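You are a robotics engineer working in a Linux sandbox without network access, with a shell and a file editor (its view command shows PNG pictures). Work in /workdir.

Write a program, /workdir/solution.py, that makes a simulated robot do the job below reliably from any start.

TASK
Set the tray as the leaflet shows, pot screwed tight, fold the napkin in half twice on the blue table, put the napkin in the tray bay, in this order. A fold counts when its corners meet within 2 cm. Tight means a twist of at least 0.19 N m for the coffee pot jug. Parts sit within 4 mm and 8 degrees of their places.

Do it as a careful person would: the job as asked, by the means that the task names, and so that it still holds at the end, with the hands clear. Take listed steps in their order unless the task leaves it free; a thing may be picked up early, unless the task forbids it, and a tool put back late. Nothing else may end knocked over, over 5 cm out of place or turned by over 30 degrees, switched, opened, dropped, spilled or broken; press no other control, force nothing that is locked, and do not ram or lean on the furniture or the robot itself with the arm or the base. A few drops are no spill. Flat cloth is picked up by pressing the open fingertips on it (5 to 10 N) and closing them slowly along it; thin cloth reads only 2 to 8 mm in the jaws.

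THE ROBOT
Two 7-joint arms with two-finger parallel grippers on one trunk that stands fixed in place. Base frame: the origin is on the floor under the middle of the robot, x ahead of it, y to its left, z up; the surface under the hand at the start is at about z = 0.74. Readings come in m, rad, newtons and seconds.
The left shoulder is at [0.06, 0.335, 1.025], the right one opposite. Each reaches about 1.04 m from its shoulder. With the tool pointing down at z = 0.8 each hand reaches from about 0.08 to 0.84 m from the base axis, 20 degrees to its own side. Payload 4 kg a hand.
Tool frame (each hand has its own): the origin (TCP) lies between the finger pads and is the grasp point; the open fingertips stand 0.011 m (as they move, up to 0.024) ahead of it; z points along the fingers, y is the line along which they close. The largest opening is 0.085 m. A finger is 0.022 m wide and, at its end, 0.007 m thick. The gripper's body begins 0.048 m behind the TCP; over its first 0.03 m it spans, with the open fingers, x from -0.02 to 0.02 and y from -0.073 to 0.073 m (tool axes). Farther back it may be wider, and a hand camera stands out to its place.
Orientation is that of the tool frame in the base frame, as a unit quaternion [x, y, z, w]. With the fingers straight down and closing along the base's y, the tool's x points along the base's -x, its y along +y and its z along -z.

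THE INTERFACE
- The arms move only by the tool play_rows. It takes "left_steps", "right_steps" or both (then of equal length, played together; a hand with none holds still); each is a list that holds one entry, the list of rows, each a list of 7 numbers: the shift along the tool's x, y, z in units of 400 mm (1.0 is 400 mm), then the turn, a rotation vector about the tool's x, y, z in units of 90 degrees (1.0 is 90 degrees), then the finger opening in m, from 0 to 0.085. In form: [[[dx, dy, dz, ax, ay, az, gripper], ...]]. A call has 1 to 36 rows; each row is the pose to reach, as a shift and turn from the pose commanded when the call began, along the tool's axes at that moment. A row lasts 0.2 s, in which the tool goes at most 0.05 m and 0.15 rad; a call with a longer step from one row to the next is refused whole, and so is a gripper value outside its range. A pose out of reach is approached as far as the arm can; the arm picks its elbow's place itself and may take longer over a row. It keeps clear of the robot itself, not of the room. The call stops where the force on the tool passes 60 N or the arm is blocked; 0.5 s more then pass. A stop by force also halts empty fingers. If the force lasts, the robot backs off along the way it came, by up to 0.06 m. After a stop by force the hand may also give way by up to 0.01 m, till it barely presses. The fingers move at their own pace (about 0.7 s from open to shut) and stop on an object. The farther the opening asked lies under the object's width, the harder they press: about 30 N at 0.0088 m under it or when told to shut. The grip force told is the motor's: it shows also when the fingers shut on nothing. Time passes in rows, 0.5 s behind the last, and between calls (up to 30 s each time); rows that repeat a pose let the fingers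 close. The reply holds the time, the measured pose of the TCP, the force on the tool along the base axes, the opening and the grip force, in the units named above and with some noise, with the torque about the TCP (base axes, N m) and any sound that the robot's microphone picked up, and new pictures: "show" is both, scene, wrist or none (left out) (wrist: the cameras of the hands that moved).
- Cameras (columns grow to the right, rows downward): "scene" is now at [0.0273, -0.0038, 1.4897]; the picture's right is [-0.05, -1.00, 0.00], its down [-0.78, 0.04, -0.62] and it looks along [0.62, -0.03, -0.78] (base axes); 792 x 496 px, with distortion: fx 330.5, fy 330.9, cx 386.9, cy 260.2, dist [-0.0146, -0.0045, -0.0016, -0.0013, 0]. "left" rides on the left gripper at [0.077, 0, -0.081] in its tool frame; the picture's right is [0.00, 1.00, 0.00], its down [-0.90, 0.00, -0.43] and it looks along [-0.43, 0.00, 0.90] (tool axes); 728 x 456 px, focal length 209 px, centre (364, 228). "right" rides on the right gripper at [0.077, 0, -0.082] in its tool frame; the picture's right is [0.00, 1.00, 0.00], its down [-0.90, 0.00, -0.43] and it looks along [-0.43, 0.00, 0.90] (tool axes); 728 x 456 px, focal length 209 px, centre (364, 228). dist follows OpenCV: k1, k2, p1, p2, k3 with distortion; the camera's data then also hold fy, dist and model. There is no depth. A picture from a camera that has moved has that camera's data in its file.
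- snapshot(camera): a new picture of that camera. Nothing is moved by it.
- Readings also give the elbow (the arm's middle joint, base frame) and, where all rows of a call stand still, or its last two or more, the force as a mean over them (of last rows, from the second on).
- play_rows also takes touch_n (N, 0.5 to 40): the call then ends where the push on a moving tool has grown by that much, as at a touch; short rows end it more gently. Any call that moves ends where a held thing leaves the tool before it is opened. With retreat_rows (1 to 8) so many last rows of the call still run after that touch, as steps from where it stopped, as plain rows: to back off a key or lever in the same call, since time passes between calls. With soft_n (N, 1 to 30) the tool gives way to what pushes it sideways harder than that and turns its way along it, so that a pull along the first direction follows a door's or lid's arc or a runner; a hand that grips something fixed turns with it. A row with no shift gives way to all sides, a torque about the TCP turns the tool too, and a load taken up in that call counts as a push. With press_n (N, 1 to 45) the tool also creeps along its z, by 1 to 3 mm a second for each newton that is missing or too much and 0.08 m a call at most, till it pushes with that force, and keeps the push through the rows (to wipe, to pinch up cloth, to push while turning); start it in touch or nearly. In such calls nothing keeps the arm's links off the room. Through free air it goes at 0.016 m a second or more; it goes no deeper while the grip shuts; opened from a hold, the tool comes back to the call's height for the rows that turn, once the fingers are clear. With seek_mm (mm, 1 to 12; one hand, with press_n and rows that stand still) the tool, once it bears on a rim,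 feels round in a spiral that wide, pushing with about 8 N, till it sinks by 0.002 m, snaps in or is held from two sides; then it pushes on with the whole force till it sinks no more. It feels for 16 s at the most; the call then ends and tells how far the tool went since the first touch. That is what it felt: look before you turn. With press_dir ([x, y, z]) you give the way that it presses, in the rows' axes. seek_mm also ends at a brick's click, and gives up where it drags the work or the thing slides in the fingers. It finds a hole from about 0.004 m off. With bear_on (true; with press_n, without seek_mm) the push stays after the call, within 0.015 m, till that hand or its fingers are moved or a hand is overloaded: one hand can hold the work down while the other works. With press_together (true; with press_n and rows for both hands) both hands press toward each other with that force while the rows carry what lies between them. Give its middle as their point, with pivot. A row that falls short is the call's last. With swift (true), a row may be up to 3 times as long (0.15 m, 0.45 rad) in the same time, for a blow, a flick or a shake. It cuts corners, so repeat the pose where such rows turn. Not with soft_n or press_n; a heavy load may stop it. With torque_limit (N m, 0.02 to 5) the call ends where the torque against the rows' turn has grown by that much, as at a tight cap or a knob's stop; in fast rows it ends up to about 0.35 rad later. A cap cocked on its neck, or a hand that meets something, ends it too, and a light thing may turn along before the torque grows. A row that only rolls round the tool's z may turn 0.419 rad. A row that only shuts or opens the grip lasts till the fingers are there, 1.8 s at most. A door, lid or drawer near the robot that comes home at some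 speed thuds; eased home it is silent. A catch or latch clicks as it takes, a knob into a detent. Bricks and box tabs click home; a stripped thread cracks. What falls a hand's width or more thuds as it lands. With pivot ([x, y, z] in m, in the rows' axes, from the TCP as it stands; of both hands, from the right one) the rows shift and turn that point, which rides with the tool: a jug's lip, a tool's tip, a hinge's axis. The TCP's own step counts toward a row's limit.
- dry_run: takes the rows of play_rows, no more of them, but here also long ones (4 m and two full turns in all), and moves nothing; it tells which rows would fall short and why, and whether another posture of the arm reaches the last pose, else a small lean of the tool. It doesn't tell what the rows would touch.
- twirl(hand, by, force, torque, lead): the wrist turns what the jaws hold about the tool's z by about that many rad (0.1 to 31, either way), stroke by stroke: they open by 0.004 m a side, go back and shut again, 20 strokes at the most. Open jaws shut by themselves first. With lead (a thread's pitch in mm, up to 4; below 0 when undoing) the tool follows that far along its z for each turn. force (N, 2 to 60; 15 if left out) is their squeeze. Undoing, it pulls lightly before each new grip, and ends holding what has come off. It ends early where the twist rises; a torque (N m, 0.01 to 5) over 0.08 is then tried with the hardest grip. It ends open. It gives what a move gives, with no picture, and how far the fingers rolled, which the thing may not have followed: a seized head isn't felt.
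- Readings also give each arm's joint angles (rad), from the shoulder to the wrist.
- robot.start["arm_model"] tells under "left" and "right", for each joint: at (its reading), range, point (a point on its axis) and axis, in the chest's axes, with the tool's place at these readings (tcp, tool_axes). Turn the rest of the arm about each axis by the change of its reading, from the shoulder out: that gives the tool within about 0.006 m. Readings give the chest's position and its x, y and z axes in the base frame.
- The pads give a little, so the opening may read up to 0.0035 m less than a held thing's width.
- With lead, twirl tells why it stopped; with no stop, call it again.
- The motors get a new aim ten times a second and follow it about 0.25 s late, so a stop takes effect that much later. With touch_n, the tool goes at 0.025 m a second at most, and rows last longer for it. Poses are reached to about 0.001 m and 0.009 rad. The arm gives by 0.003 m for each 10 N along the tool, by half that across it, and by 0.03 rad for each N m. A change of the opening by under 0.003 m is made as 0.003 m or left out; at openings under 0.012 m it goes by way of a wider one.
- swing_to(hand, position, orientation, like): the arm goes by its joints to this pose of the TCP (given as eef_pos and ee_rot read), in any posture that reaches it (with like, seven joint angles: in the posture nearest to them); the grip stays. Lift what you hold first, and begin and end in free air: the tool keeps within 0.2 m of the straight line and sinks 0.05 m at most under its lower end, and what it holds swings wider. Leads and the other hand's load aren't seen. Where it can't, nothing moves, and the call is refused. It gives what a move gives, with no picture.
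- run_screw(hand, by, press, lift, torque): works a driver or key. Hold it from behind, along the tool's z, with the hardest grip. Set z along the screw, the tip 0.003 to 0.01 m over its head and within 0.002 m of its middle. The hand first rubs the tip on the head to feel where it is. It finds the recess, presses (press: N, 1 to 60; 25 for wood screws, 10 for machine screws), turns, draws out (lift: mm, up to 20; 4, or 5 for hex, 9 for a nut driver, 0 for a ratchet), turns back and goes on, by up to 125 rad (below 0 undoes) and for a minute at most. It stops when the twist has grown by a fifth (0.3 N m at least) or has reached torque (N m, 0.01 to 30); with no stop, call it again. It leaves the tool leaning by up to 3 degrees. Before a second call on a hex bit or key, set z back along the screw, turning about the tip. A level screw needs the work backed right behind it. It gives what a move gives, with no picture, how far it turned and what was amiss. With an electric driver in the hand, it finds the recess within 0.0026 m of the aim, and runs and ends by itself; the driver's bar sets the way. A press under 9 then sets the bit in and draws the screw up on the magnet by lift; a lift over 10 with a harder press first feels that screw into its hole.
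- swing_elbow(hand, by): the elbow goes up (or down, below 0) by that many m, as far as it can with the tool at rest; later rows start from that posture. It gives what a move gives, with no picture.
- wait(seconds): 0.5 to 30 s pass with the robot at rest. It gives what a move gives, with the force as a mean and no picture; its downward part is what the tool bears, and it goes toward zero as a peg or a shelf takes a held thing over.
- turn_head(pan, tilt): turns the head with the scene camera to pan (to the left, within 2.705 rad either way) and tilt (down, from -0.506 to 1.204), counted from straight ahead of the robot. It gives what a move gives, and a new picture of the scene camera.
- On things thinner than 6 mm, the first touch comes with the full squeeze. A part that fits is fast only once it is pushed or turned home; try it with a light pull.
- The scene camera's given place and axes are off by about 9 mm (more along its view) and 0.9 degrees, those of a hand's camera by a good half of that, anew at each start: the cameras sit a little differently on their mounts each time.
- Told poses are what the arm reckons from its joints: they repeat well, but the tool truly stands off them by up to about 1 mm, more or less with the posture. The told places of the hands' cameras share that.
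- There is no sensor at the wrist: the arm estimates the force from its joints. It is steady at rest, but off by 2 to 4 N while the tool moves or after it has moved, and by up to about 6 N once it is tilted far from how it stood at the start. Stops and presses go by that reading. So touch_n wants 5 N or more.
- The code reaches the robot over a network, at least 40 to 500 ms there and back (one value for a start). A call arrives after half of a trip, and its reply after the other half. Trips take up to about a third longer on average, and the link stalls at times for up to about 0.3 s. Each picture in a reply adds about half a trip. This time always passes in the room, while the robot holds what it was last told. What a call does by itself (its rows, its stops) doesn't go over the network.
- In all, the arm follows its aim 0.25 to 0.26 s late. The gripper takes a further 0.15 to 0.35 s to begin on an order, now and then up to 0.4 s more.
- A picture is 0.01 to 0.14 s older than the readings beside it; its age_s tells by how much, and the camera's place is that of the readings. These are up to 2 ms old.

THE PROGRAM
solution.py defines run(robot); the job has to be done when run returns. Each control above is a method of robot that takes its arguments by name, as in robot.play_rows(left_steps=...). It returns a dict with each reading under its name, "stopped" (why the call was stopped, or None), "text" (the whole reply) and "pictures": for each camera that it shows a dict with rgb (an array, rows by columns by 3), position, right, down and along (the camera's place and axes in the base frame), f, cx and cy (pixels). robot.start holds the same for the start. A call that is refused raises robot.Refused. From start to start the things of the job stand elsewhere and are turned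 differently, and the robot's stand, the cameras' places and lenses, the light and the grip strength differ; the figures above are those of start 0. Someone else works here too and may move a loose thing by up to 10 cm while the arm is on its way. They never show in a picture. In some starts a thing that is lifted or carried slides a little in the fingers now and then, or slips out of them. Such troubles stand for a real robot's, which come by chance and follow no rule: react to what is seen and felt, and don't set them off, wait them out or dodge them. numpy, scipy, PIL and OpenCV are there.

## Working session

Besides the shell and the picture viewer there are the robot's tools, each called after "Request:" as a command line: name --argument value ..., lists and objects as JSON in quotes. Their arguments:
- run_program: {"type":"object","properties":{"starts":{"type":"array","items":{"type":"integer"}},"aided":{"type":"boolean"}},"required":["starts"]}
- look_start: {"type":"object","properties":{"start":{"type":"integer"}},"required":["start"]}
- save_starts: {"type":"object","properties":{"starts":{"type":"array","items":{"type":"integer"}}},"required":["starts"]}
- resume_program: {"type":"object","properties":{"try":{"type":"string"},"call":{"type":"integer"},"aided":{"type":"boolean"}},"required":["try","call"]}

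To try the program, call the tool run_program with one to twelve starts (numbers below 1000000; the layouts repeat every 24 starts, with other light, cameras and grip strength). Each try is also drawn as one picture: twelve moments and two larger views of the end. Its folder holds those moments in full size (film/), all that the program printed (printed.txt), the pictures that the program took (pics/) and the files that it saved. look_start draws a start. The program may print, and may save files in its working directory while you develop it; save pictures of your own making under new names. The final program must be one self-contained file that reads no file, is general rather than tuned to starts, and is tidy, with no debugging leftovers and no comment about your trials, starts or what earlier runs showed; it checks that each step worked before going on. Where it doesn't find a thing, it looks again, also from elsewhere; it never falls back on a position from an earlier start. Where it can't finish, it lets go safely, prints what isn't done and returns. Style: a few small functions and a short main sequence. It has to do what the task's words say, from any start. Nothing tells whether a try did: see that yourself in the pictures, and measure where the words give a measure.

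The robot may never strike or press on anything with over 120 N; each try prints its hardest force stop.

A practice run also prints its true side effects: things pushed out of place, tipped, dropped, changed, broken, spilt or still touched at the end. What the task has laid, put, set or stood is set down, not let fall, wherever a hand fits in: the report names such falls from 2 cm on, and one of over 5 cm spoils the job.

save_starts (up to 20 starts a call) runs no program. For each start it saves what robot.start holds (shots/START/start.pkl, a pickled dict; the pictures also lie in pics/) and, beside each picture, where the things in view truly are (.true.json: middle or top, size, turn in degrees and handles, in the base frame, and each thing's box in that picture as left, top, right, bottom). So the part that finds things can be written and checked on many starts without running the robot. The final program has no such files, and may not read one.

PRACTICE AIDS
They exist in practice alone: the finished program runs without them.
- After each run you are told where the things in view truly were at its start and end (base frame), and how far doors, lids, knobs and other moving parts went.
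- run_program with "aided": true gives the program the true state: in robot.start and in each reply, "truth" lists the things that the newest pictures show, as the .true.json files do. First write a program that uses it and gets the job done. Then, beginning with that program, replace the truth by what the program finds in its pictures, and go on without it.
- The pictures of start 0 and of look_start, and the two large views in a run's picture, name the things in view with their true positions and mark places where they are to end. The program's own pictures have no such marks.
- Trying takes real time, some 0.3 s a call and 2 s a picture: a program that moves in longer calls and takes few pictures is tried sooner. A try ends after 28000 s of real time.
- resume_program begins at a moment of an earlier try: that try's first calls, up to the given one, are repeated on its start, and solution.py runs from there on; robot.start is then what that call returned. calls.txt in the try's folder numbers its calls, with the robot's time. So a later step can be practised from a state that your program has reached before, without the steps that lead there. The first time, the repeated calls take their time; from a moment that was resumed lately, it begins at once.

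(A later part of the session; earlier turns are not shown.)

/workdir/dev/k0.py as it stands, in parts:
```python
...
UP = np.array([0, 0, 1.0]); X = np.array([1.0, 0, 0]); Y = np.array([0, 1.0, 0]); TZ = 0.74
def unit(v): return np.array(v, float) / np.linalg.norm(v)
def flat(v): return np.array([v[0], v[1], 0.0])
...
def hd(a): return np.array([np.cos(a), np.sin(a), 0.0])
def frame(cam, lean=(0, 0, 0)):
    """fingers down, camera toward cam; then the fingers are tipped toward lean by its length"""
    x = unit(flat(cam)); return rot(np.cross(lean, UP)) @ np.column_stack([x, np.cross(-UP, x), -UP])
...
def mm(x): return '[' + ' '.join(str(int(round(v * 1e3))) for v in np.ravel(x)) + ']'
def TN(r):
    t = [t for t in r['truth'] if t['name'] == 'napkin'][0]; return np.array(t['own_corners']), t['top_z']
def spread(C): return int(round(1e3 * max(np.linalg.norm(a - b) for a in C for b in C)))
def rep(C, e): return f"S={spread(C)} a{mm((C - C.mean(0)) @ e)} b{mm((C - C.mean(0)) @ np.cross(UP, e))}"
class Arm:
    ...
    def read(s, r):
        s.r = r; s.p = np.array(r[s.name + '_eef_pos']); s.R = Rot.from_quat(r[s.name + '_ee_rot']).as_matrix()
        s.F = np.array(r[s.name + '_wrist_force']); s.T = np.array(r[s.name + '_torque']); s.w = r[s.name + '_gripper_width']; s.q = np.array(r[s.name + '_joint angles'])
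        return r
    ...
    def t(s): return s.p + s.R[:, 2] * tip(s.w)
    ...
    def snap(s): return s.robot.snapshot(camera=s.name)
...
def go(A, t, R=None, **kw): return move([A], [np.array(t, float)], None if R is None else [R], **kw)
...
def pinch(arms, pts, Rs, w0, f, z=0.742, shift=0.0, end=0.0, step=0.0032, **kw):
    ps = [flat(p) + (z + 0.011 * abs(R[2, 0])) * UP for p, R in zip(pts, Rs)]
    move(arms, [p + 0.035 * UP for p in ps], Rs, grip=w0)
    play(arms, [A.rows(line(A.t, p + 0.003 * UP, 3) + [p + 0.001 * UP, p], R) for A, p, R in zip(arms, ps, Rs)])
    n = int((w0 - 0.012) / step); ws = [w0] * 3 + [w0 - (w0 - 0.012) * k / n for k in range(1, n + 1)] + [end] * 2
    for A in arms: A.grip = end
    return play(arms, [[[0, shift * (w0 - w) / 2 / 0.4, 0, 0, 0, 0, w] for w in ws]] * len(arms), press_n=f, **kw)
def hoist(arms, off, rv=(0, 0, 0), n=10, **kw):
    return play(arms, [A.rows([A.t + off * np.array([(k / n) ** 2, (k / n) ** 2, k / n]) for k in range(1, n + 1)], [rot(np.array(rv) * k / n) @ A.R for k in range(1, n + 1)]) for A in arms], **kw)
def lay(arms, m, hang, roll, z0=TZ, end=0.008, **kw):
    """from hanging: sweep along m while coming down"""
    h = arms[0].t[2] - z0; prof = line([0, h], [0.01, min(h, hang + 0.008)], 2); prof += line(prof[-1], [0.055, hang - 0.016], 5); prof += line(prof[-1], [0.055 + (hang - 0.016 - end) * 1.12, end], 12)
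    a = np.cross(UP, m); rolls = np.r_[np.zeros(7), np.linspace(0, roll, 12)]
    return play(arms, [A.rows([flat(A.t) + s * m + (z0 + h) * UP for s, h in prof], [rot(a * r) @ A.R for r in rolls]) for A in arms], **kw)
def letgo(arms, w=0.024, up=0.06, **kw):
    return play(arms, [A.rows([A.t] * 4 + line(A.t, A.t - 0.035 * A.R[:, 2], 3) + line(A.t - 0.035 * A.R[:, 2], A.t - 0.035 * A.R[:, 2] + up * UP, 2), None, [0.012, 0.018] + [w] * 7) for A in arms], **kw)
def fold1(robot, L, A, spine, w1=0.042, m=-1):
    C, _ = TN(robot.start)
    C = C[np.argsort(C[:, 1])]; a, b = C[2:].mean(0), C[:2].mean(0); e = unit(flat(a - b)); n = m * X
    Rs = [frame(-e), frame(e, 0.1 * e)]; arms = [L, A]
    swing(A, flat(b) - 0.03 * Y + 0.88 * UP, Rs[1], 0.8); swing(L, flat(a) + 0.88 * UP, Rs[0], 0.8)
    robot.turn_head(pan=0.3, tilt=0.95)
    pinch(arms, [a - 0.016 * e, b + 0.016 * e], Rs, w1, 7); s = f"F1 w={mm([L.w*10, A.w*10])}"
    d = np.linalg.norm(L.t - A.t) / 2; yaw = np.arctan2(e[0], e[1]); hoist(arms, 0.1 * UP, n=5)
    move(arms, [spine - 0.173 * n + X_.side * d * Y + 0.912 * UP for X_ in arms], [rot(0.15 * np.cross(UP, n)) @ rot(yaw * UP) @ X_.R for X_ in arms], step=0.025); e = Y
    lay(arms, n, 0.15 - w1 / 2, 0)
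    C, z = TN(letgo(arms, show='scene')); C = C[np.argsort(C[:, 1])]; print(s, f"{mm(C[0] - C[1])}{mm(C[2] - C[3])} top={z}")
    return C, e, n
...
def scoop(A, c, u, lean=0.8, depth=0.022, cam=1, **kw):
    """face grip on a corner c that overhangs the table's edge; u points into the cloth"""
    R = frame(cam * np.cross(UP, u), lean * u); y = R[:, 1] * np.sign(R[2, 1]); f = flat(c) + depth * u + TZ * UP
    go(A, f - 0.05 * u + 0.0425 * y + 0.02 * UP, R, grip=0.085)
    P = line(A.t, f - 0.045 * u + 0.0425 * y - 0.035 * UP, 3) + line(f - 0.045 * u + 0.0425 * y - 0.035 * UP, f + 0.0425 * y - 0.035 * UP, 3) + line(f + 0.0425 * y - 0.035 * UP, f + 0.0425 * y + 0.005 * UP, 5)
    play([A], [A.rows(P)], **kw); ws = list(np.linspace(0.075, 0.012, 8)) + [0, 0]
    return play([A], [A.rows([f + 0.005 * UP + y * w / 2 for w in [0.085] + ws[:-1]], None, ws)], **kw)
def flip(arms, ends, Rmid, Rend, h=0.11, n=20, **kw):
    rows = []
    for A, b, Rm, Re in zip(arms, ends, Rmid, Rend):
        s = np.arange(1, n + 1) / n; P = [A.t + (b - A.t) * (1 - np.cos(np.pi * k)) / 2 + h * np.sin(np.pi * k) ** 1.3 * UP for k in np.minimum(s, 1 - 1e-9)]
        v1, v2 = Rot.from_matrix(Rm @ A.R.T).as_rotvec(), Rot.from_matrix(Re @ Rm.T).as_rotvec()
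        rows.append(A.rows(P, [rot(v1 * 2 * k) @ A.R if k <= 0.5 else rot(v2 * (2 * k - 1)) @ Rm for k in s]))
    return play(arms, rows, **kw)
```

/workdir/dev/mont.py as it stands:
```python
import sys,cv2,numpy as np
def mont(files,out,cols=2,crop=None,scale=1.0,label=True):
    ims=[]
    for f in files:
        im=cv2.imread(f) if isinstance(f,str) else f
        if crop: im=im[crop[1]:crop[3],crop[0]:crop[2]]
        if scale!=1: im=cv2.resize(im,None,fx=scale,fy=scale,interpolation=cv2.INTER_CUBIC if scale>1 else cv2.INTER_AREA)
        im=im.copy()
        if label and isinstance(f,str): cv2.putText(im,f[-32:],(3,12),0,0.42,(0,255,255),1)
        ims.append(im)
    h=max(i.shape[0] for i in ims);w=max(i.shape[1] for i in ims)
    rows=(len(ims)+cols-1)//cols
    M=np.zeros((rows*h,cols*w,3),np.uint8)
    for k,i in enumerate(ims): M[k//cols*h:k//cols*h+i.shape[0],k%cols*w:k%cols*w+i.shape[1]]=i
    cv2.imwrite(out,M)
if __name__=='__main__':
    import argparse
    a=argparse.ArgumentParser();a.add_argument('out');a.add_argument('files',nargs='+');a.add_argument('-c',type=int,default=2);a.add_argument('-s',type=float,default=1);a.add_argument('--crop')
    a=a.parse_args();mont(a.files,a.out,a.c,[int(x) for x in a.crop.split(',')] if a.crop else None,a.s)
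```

```bash
cd /workdir; cat > dev/k4.py <<'EOF'
def run(robot):
    L, A = Arm(robot, 'left'), Arm(robot, 'right'); arms = [L, A]
    C, z = TN(L.snap()); C = C[np.argsort(C[:, 1])]; a, b = flat(C[:2].mean(0)), flat(C[2:].mean(0)); sp = 0.146 * X
    u = unit([1, 1, 0]); d = unit([-1, 1, 0])
    go(A, [0.36, -0.02, 0.86], frame([-1, 1, 0], 0.3 * u)); go(L, a + sp + [0, 0.02, 0.86], frame([1, 1, 0], -0.2 * X))
    scoop(A, a, u, show='wrist'); print('scoop', mm(A.w * 10), mm(A.t), np.round(A.q, 2)); robot.snapshot(camera='scene')
    R = frame([1, 1, 0], -0.2 * unit([1, 1, 0]))
    pinch([L], [a + sp + d * (0.035 - 0.025)], [R], 0.05, 6, z=0.743, shift=np.sign(R[:, 1] @ d), show='both'); print('nose', mm(L.w * 10), mm(L.t))
    ends = [flat(L.t) * [1, -1, 0] + (a + b) * Y + 0.752 * UP, b + 0.022 * unit([1, -1, 0]) + 0.752 * UP]
    D, z = TN(flip(arms, ends, [frame(X, -0.2 * X), frame(-X, 0.3 * X)], [frame([1, -1, 0], -0.3 * X), frame([-1, -1, 0], 0.3 * X)], show='both')); print('flipped', mm([L.w * 10, A.w * 10]), rep(D, X), np.round(A.q, 2))
    letgo(arms, w=0.04); go(A, [0.4, 0.0, 0.9]); go(L, [0.5, 0.25, 0.92]); C, z = TN(L.snap()); print(rep(C, X), z, mm(C))
EOF
cat dev/k0.py dev/k4.py > solution.py
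```

```text
(no output)
```

Request:
resume_program --try "runs/027_start5" --call 12 --aided true

```text
start 5: the program ran to its end; ended at 74 s after 15 calls; force stops 0; side effects: none; picture: runs/028_start5/film.png
truly, at the start (base frame, m): coffee pot boiler middle [0.7, -0.075, 0.772], turned -90.0 degrees; coffee funnel middle [0.425, -0.244, 0.779], turned -86.0 degrees; filter gasket middle [0.43, -0.314, 0.762], turned -86.0 degrees; coffee pot lid middle [0.603, -0.097, 0.757], turned -91.0 degrees; demitasse middle [0.455, -0.478, 0.762], turned -108.0 degrees; demitasse middle [0.472, -0.629, 0.762], turned 56.0 degrees; blue sugar bowl middle [0.847, -0.047, 0.758], turned 162.0 degrees; sugar bowl lid middle [0.548, -0.012, 0.755], turned -84.0 degrees; coffee pot jug middle [0.41, -0.106, 0.775], turned 100.0 degrees; napkin middle [0.571, 0.205, 0.74], its own corners [[0.374, 0.306, 0.741], [0.467, 0.019, 0.741], [0.758, 0.108, 0.741], [0.664, 0.395, 0.742]], 100% lying open; tray bay top [0.62, -0.432, 0.745], turned -90.0 degrees; funnel rest middle [0.427, -0.279, 0.759], turned -86.0 degrees; coffee tray middle [0.62, -0.35, 0.75], turned -90.0 degrees; coffee tray leaflet middle [0.889, -0.34, 0.873], turned -96.0 degrees
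truly, at the end (base frame, m): coffee pot boiler middle [0.7, -0.075, 0.772], turned -90.0 degrees; coffee funnel middle [0.425, -0.244, 0.779], turned -86.0 degrees; filter gasket middle [0.43, -0.314, 0.762], turned -86.0 degrees; coffee pot lid middle [0.603, -0.097, 0.757], turned -91.0 degrees; demitasse middle [0.455, -0.478, 0.762], turned -108.0 degrees; demitasse middle [0.472, -0.629, 0.762], turned 56.0 degrees; blue sugar bowl middle [0.847, -0.047, 0.758], turned 162.0 degrees; sugar bowl lid middle [0.548, -0.012, 0.755], turned -84.0 degrees; coffee pot jug middle [0.41, -0.106, 0.775], turned 100.0 degrees; napkin middle [0.379, 0.207, 0.734], its own corners [[0.349, 0.343, 0.74], [0.338, 0.239, 0.68], [0.336, 0.22, 0.672], [0.351, 0.331, 0.74]], 30% lying open; tray bay top [0.62, -0.432, 0.745], turned -90.0 degrees; funnel rest middle [0.427, -0.279, 0.759], turned -86.0 degrees; coffee tray middle [0.62, -0.35, 0.75], turned -90.0 degrees
scoop [20] [354 35 747] [ 1.22  0.82  0.34  2.48  0.1  -0.79  1.19]
nose [13] [460 42 744]
STOP stopped in row 12 (left hand): the held thing left the tool; the commanded pose is now the measured one
flipped [0 20] S=192 a[2 -7 0 4] b[72 -67 -67 62] [ 1.17  0.78 -0.08  1.31  0.4   0.99  1.82]
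S=141 a[5 -6 -8 7] b[60 -44 -63 48] 0.763 [349 343 740 338 239 680 336 220 672 351 331 740]
```

```bash
cd /workdir; ls runs/028_start5/pics/*.png | xargs -n1 basename | tr '\n' ' '; python dev/mont.py v/m.png $(ls runs/028_start5/pics/*.png | tail -10 | head -9) -c 3 -s 0.7
```

```text
018_left.png 023_right.png 025_right.png 026_scene.png 029_left.png 029_scene.png 030_left.png 030_right.png 030_scene.png 035_left.png 
```

View /workdir/v/m.png

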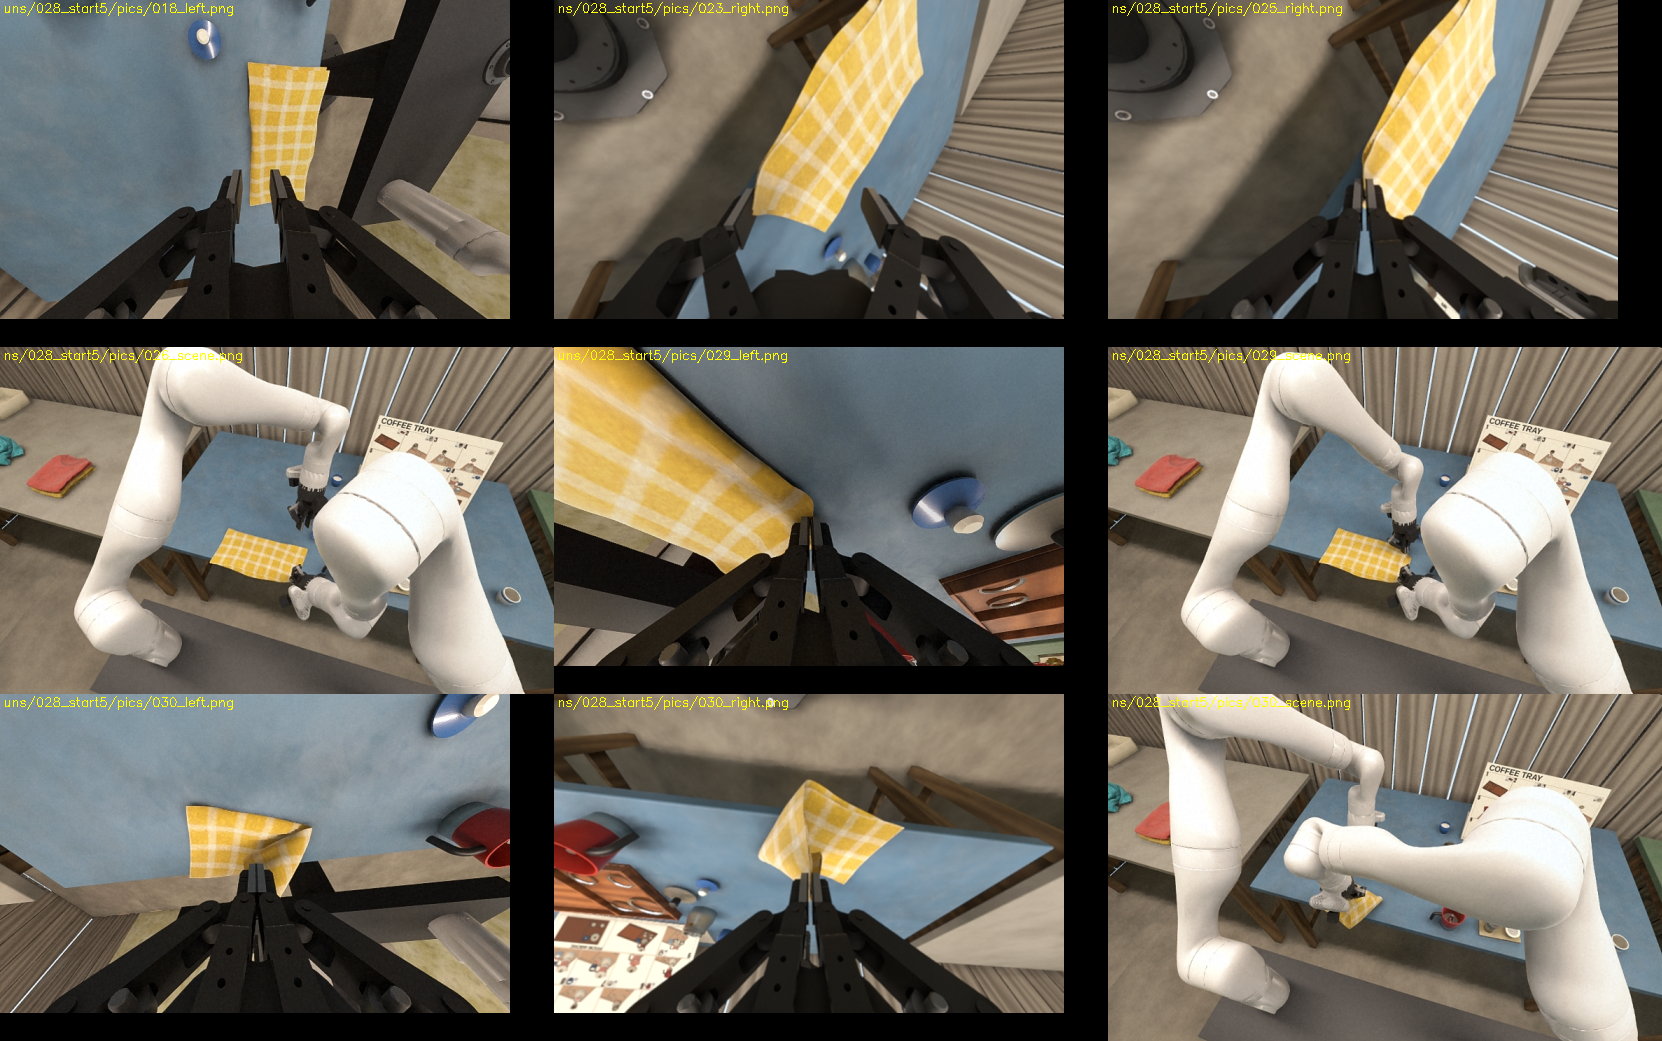

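```bash
cd /workdir
python - <<'EOF'
s=open('/workdir/dev/k0.py').read()
s=s.replace("def fold1(robot, L, A, spine, w1=0.042, m=-1):","def fold1(robot, L, A, spine, w1=0.042, m=-1, keep=False):").replace("TN(letgo(arms, show='scene'))","TN(letgo([A] if keep else arms, show='scene'))")
open('/workdir/dev/k0.py','w').write(s)
EOF
cat > dev/k5.py <<'EOF'
def run(robot):
    L, A = Arm(robot, 'left'), Arm(robot, 'right'); arms = [L, A]
    xe = [t for t in robot.start['truth'] if t['name'] == 'coffee tray'][0]['centre'][0] - 0.255
    C, e, n = fold1(robot, L, A, np.array([xe - 0.028 + 0.135, 0.15, 0]), m=1, keep=True)
    a, b = flat(C[:2].mean(0)), flat(C[2:].mean(0))
    go(L, L.t, frame(-Y, -0.2 * X)); go(A, [0.33, 0.1, 0.84], frame(Y, 0.6 * X))
    u = hd(0.15); scoop(A, b - 0.014 * Y, u, lean=0.65, depth=0.021, show='wrist'); print('scoop', mm(A.w * 10), mm(A.t), np.round(A.q, 2))
    mid = (a + b)[1]; ends = [np.array([L.t[0], mid - L.t[1], 0.754]), a + 0.021 * X + 0.012 * Y + 0.752 * UP]
    D, z = TN(flip(arms, ends, [frame(X, -0.1 * X), frame(X, 0.7 * X)], [frame([0.5, 1, 0], -0.2 * X), frame(-Y, 0.65 * X)], n=26, show='both')); print('flipped', mm([L.w * 10, A.w * 10]), rep(D, X), np.round(A.q, 2))
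    letgo(arms, w=0.03); go(L, [0.55, 0.15, 0.86], frame([-0.3, -1, 0], [-0.1, -0.2, 0])); C, z = TN(L.snap()); print(rep(C, X), z, mm(C))
    if spread(C) > 40: return
    u = hd(0.7); c = flat(C.mean(0)); go(A, A.t + [-0.02, 0, 0.0], frame(-np.cross(UP, u), 0.65 * u)); scoop(A, c, u, lean=0.7, depth=0.026, cam=-1, show='wrist'); print('scoop', mm(A.w * 10), mm(A.t), np.round(A.q, 2))
    go(L, [0.62, 0.32, 0.9], frame([-0.6, -1, 0], [-0.4, -0.7, 0]))
    D, z = TN(hoist([A], 0.22 * UP + 0.2 * u, 0.7 * np.cross(UP, u), n=14, show='scene')); L.snap(); print('hang', mm(A.w * 10), rep(D, u), mm(D[:, 2]))
    go(A, [0.56, 0.2, A.t[2]], step=0.02); lay([A], -u, 0.19, 0.7, end=0.008); L.snap(); letgo([A], w=0.03); go(A, A.t + 0.05 * UP - 0.1 * Y); go(L, [0.55, 0.25, 0.88], frame([-0.3, -1, 0], [-0.1, -0.2, 0])); C, z = TN(L.snap()); print(rep(C, u), z)
EOF
cat dev/k0.py dev/k5.py > solution.py
```

```text
(no output)
```

Request:
run_program --starts '[5,29]' --aided true

```text
start 5: the program ran to its end; ended at 62 s after 19 calls; force stops 0; side effects: none; picture: runs/029_start5/film.png
truly, at the start (base frame, m): coffee pot boiler middle [0.7, -0.075, 0.772], turned -90.0 degrees; coffee funnel middle [0.425, -0.244, 0.779], turned -86.0 degrees; filter gasket middle [0.43, -0.314, 0.762], turned -86.0 degrees; coffee pot lid middle [0.603, -0.097, 0.757], turned -91.0 degrees; demitasse middle [0.455, -0.478, 0.762], turned -108.0 degrees; demitasse middle [0.472, -0.629, 0.762], turned 56.0 degrees; blue sugar bowl middle [0.847, -0.047, 0.758], turned 162.0 degrees; sugar bowl lid middle [0.548, -0.012, 0.755], turned -84.0 degrees; coffee pot jug middle [0.41, -0.106, 0.775], turned 100.0 degrees; napkin middle [0.571, 0.205, 0.74],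 its own corners [[0.374, 0.306, 0.741], [0.467, 0.019, 0.741], [0.758, 0.108, 0.741], [0.664, 0.395, 0.742]], 100% lying open; tray bay top [0.62, -0.432, 0.745], turned -90.0 degrees; funnel rest middle [0.427, -0.279, 0.759], turned -86.0 degrees; coffee tray middle [0.62, -0.35, 0.75], turned -90.0 degrees; coffee tray leaflet middle [0.889, -0.34, 0.873], turned -96.0 degrees
truly, at the end (base frame, m): coffee pot boiler middle [0.7, -0.075, 0.772], turned -90.0 degrees; coffee funnel middle [0.425, -0.244, 0.779], turned -86.0 degrees; filter gasket middle [0.43, -0.314, 0.762], turned -86.0 degrees; coffee pot lid middle [0.603, -0.097, 0.757], turned -91.0 degrees; demitasse middle [0.455, -0.478, 0.762], turned -108.0 degrees; demitasse middle [0.472, -0.629, 0.762], turned 56.0 degrees; blue sugar bowl middle [0.847, -0.047, 0.758], turned 162.0 degrees; sugar bowl lid middle [0.548, -0.012, 0.755], turned -84.0 degrees; coffee pot jug middle [0.41, -0.106, 0.775], turned 100.0 degrees; napkin middle [0.419, 0.068, 0.745], its own corners [[0.341, 0.061, 0.75], [0.335, 0.011, 0.741], [0.336, 0.006, 0.739], [0.352, 0.075, 0.745]], 26% lying open; blue table top [0.715, -0.1, 0.74], turned -90.0 degrees; tray bay top [0.62, -0.432, 0.745], turned -90.0 degrees; funnel rest middle [0.427, -0.279, 0.759], turned -86.0 degrees
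F1 w=[28 36] [3 -5 -6][5 -7 -2] top=0.76
STOP stopped in row 11 (right hand): the arm was blocked (hand on something outside); the commanded pose is now the measured one
scoop [20] [362 287 747] [ 1.44  1.07  0.09  1.25  0.81  0.8  -0.26]
flipped [20 24] S=97 a[2 -6 -4 8] b[16 -13 -18 15] [ 1.71  0.72  0.55  2.08  0.9   0.38 -3.06]
S=71 a[0 -6 -5 11] b[23 -27 -32 37] 0.771 [341 61 750 335 11 741 336 6 739 352 75 745]

start 29: the program ran to its end; ended at 90 s after 33 calls; force stops 1, the hardest at 60 N; side effects: cafe napkin is still touched; picture: runs/029_start29/film.png
truly, at the start (base frame, m): coffee pot boiler middle [0.7, -0.075, 0.772], turned -90.0 degrees; coffee funnel middle [0.425, -0.244, 0.779], turned -86.0 degrees; filter gasket middle [0.43, -0.314, 0.762], turned -86.0 degrees; coffee pot lid middle [0.603, -0.097, 0.757], turned -91.0 degrees; demitasse middle [0.455, -0.478, 0.762], turned -108.0 degrees; demitasse middle [0.472, -0.63, 0.762], turned 56.0 degrees; blue sugar bowl middle [0.847, -0.047, 0.758], turned 162.0 degrees; sugar bowl lid middle [0.548, -0.012, 0.755], turned -84.0 degrees; coffee pot jug middle [0.41, -0.106, 0.775], turned 100.0 degrees; napkin middle [0.571, 0.205, 0.74], its own corners [[0.374, 0.306, 0.741], [0.467, 0.019, 0.741], [0.758, 0.107, 0.741], [0.664, 0.394, 0.742]], 100% lying open; tray bay top [0.62, -0.432, 0.745], turned -90.0 degrees; funnel rest middle [0.427, -0.279, 0.759], turned -86.0 degrees; coffee tray middle [0.62, -0.35, 0.75], turned -90.0 degrees
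truly, at the end (base frame, m): coffee pot boiler middle [0.7, -0.075, 0.772], turned -90.0 degrees; coffee funnel middle [0.425, -0.244, 0.779], turned -86.0 degrees; coffee pot lid middle [0.603, -0.097, 0.757], turned -91.0 degrees; demitasse middle [0.455, -0.478, 0.762], turned -108.0 degrees; blue sugar bowl middle [0.847, -0.047, 0.758], turned 162.0 degrees; sugar bowl lid middle [0.548, -0.012, 0.755], turned -84.0 degrees; coffee pot jug middle [0.414, -0.106, 0.775], turned 99.0 degrees; napkin middle [0.383, 0.055, 0.74], its own corners [[0.333, -0.022, 0.768], [0.327, -0.012, 0.763], [0.333, -0.015, 0.759], [0.33, -0.009, 0.762]], 25% lying open; funnel rest middle [0.427, -0.279, 0.759], turned -86.0 degrees; coffee tray middle [0.62, -0.35, 0.75], turned -90.0 degrees
F1 w=[25 36] [5 -7 -5][5 -7 -1] top=0.761
STOP stopped in row 11 (right hand): the arm was blocked (hand on something outside); the commanded pose is now the measured one
scoop [21] [363 291 747] [ 1.44  1.08  0.08  1.23  0.82  0.81 -0.26]
flipped [25 21] S=111 a[-2 -4 0 5] b[26 -24 -26 26] [ 1.72  0.72  0.56  2.08  0.86  0.38 -3.03]
S=15 a[2 -5 -2 6] b[-8 2 0 6] 0.777 [346 -22 742 339 -12 738 342 -14 737 350 -8 743]
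STOP stopped in row 11 (right hand): the force on the tool passed its limit at 60 N (the readings are from after the stop); the commanded pose is now the measured one
scoop [32] [364 4 748] [ 0.26  1.11 -0.94  2.5  -0.68 -1.2  -0.81]
hang [32] S=11 a[1 0 -2 1] b[-6 5 -3 3] [992 993 985 986]
REACH right [526 146 989] [734]
REACH right [535 159 989] [749]
REACH right [544 173 989] [763]
REACH right [553 186 989] [778]
REACH right [561 200 989] [793]
S=15 a[-3 -1 1 3] b[-7 4 -2 5] 0.768
```

```bash
cd /workdir; python dev/mont.py v/m.png $(ls runs/029_start29/pics/*_left.png | tail -5) $(ls runs/029_start29/pics/*_right.png | tail -1) -c 3 -s 0.95 --crop 100,0,628,330
```

```text
(no output)
```

View /workdir/v/m.png

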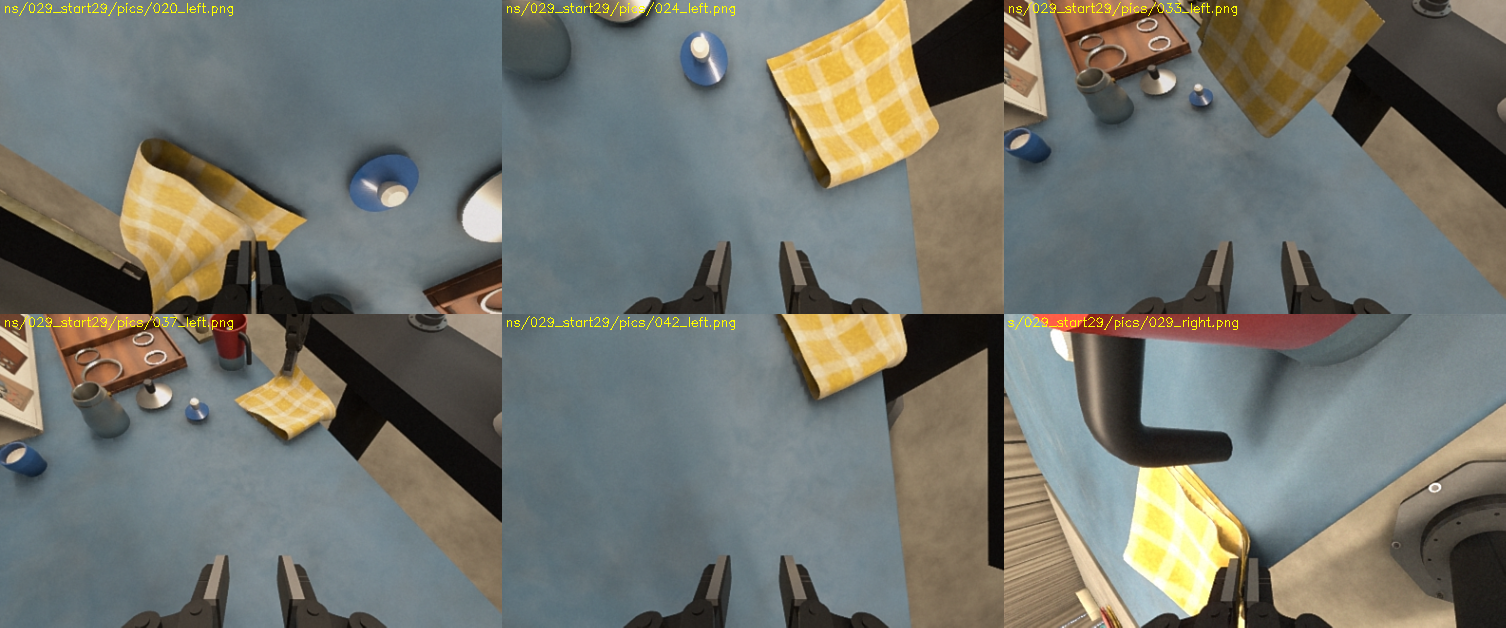

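```bash
cd /workdir; ls; ls dev; ls runs | tail -20
```

```text
dev
pics
runs
shots
solution.py
start0
v
base.py
c0.py
c1.py
c2.py
c3.py
c4.py
c5.py
c6.py
c7.py
c7lib.py
c8.py
e1.py
e2.py
e3.py
e4.py
e5.py
geo.py
k0.py
k1.py
k2.py
k3.py
k4.py
k5.py
m2.py
m3.py
meas.py
mont.py
tab.py
tab2.py
023_start523
023_start547
023_start571
023_start595
023_start619
023_start643
023_start667
023_start691
024_start715
024_start739
024_start763
024_start787
024_start811
024_start835
025_start787
026_start5
027_start5
028_start5
029_start29
029_start5
```

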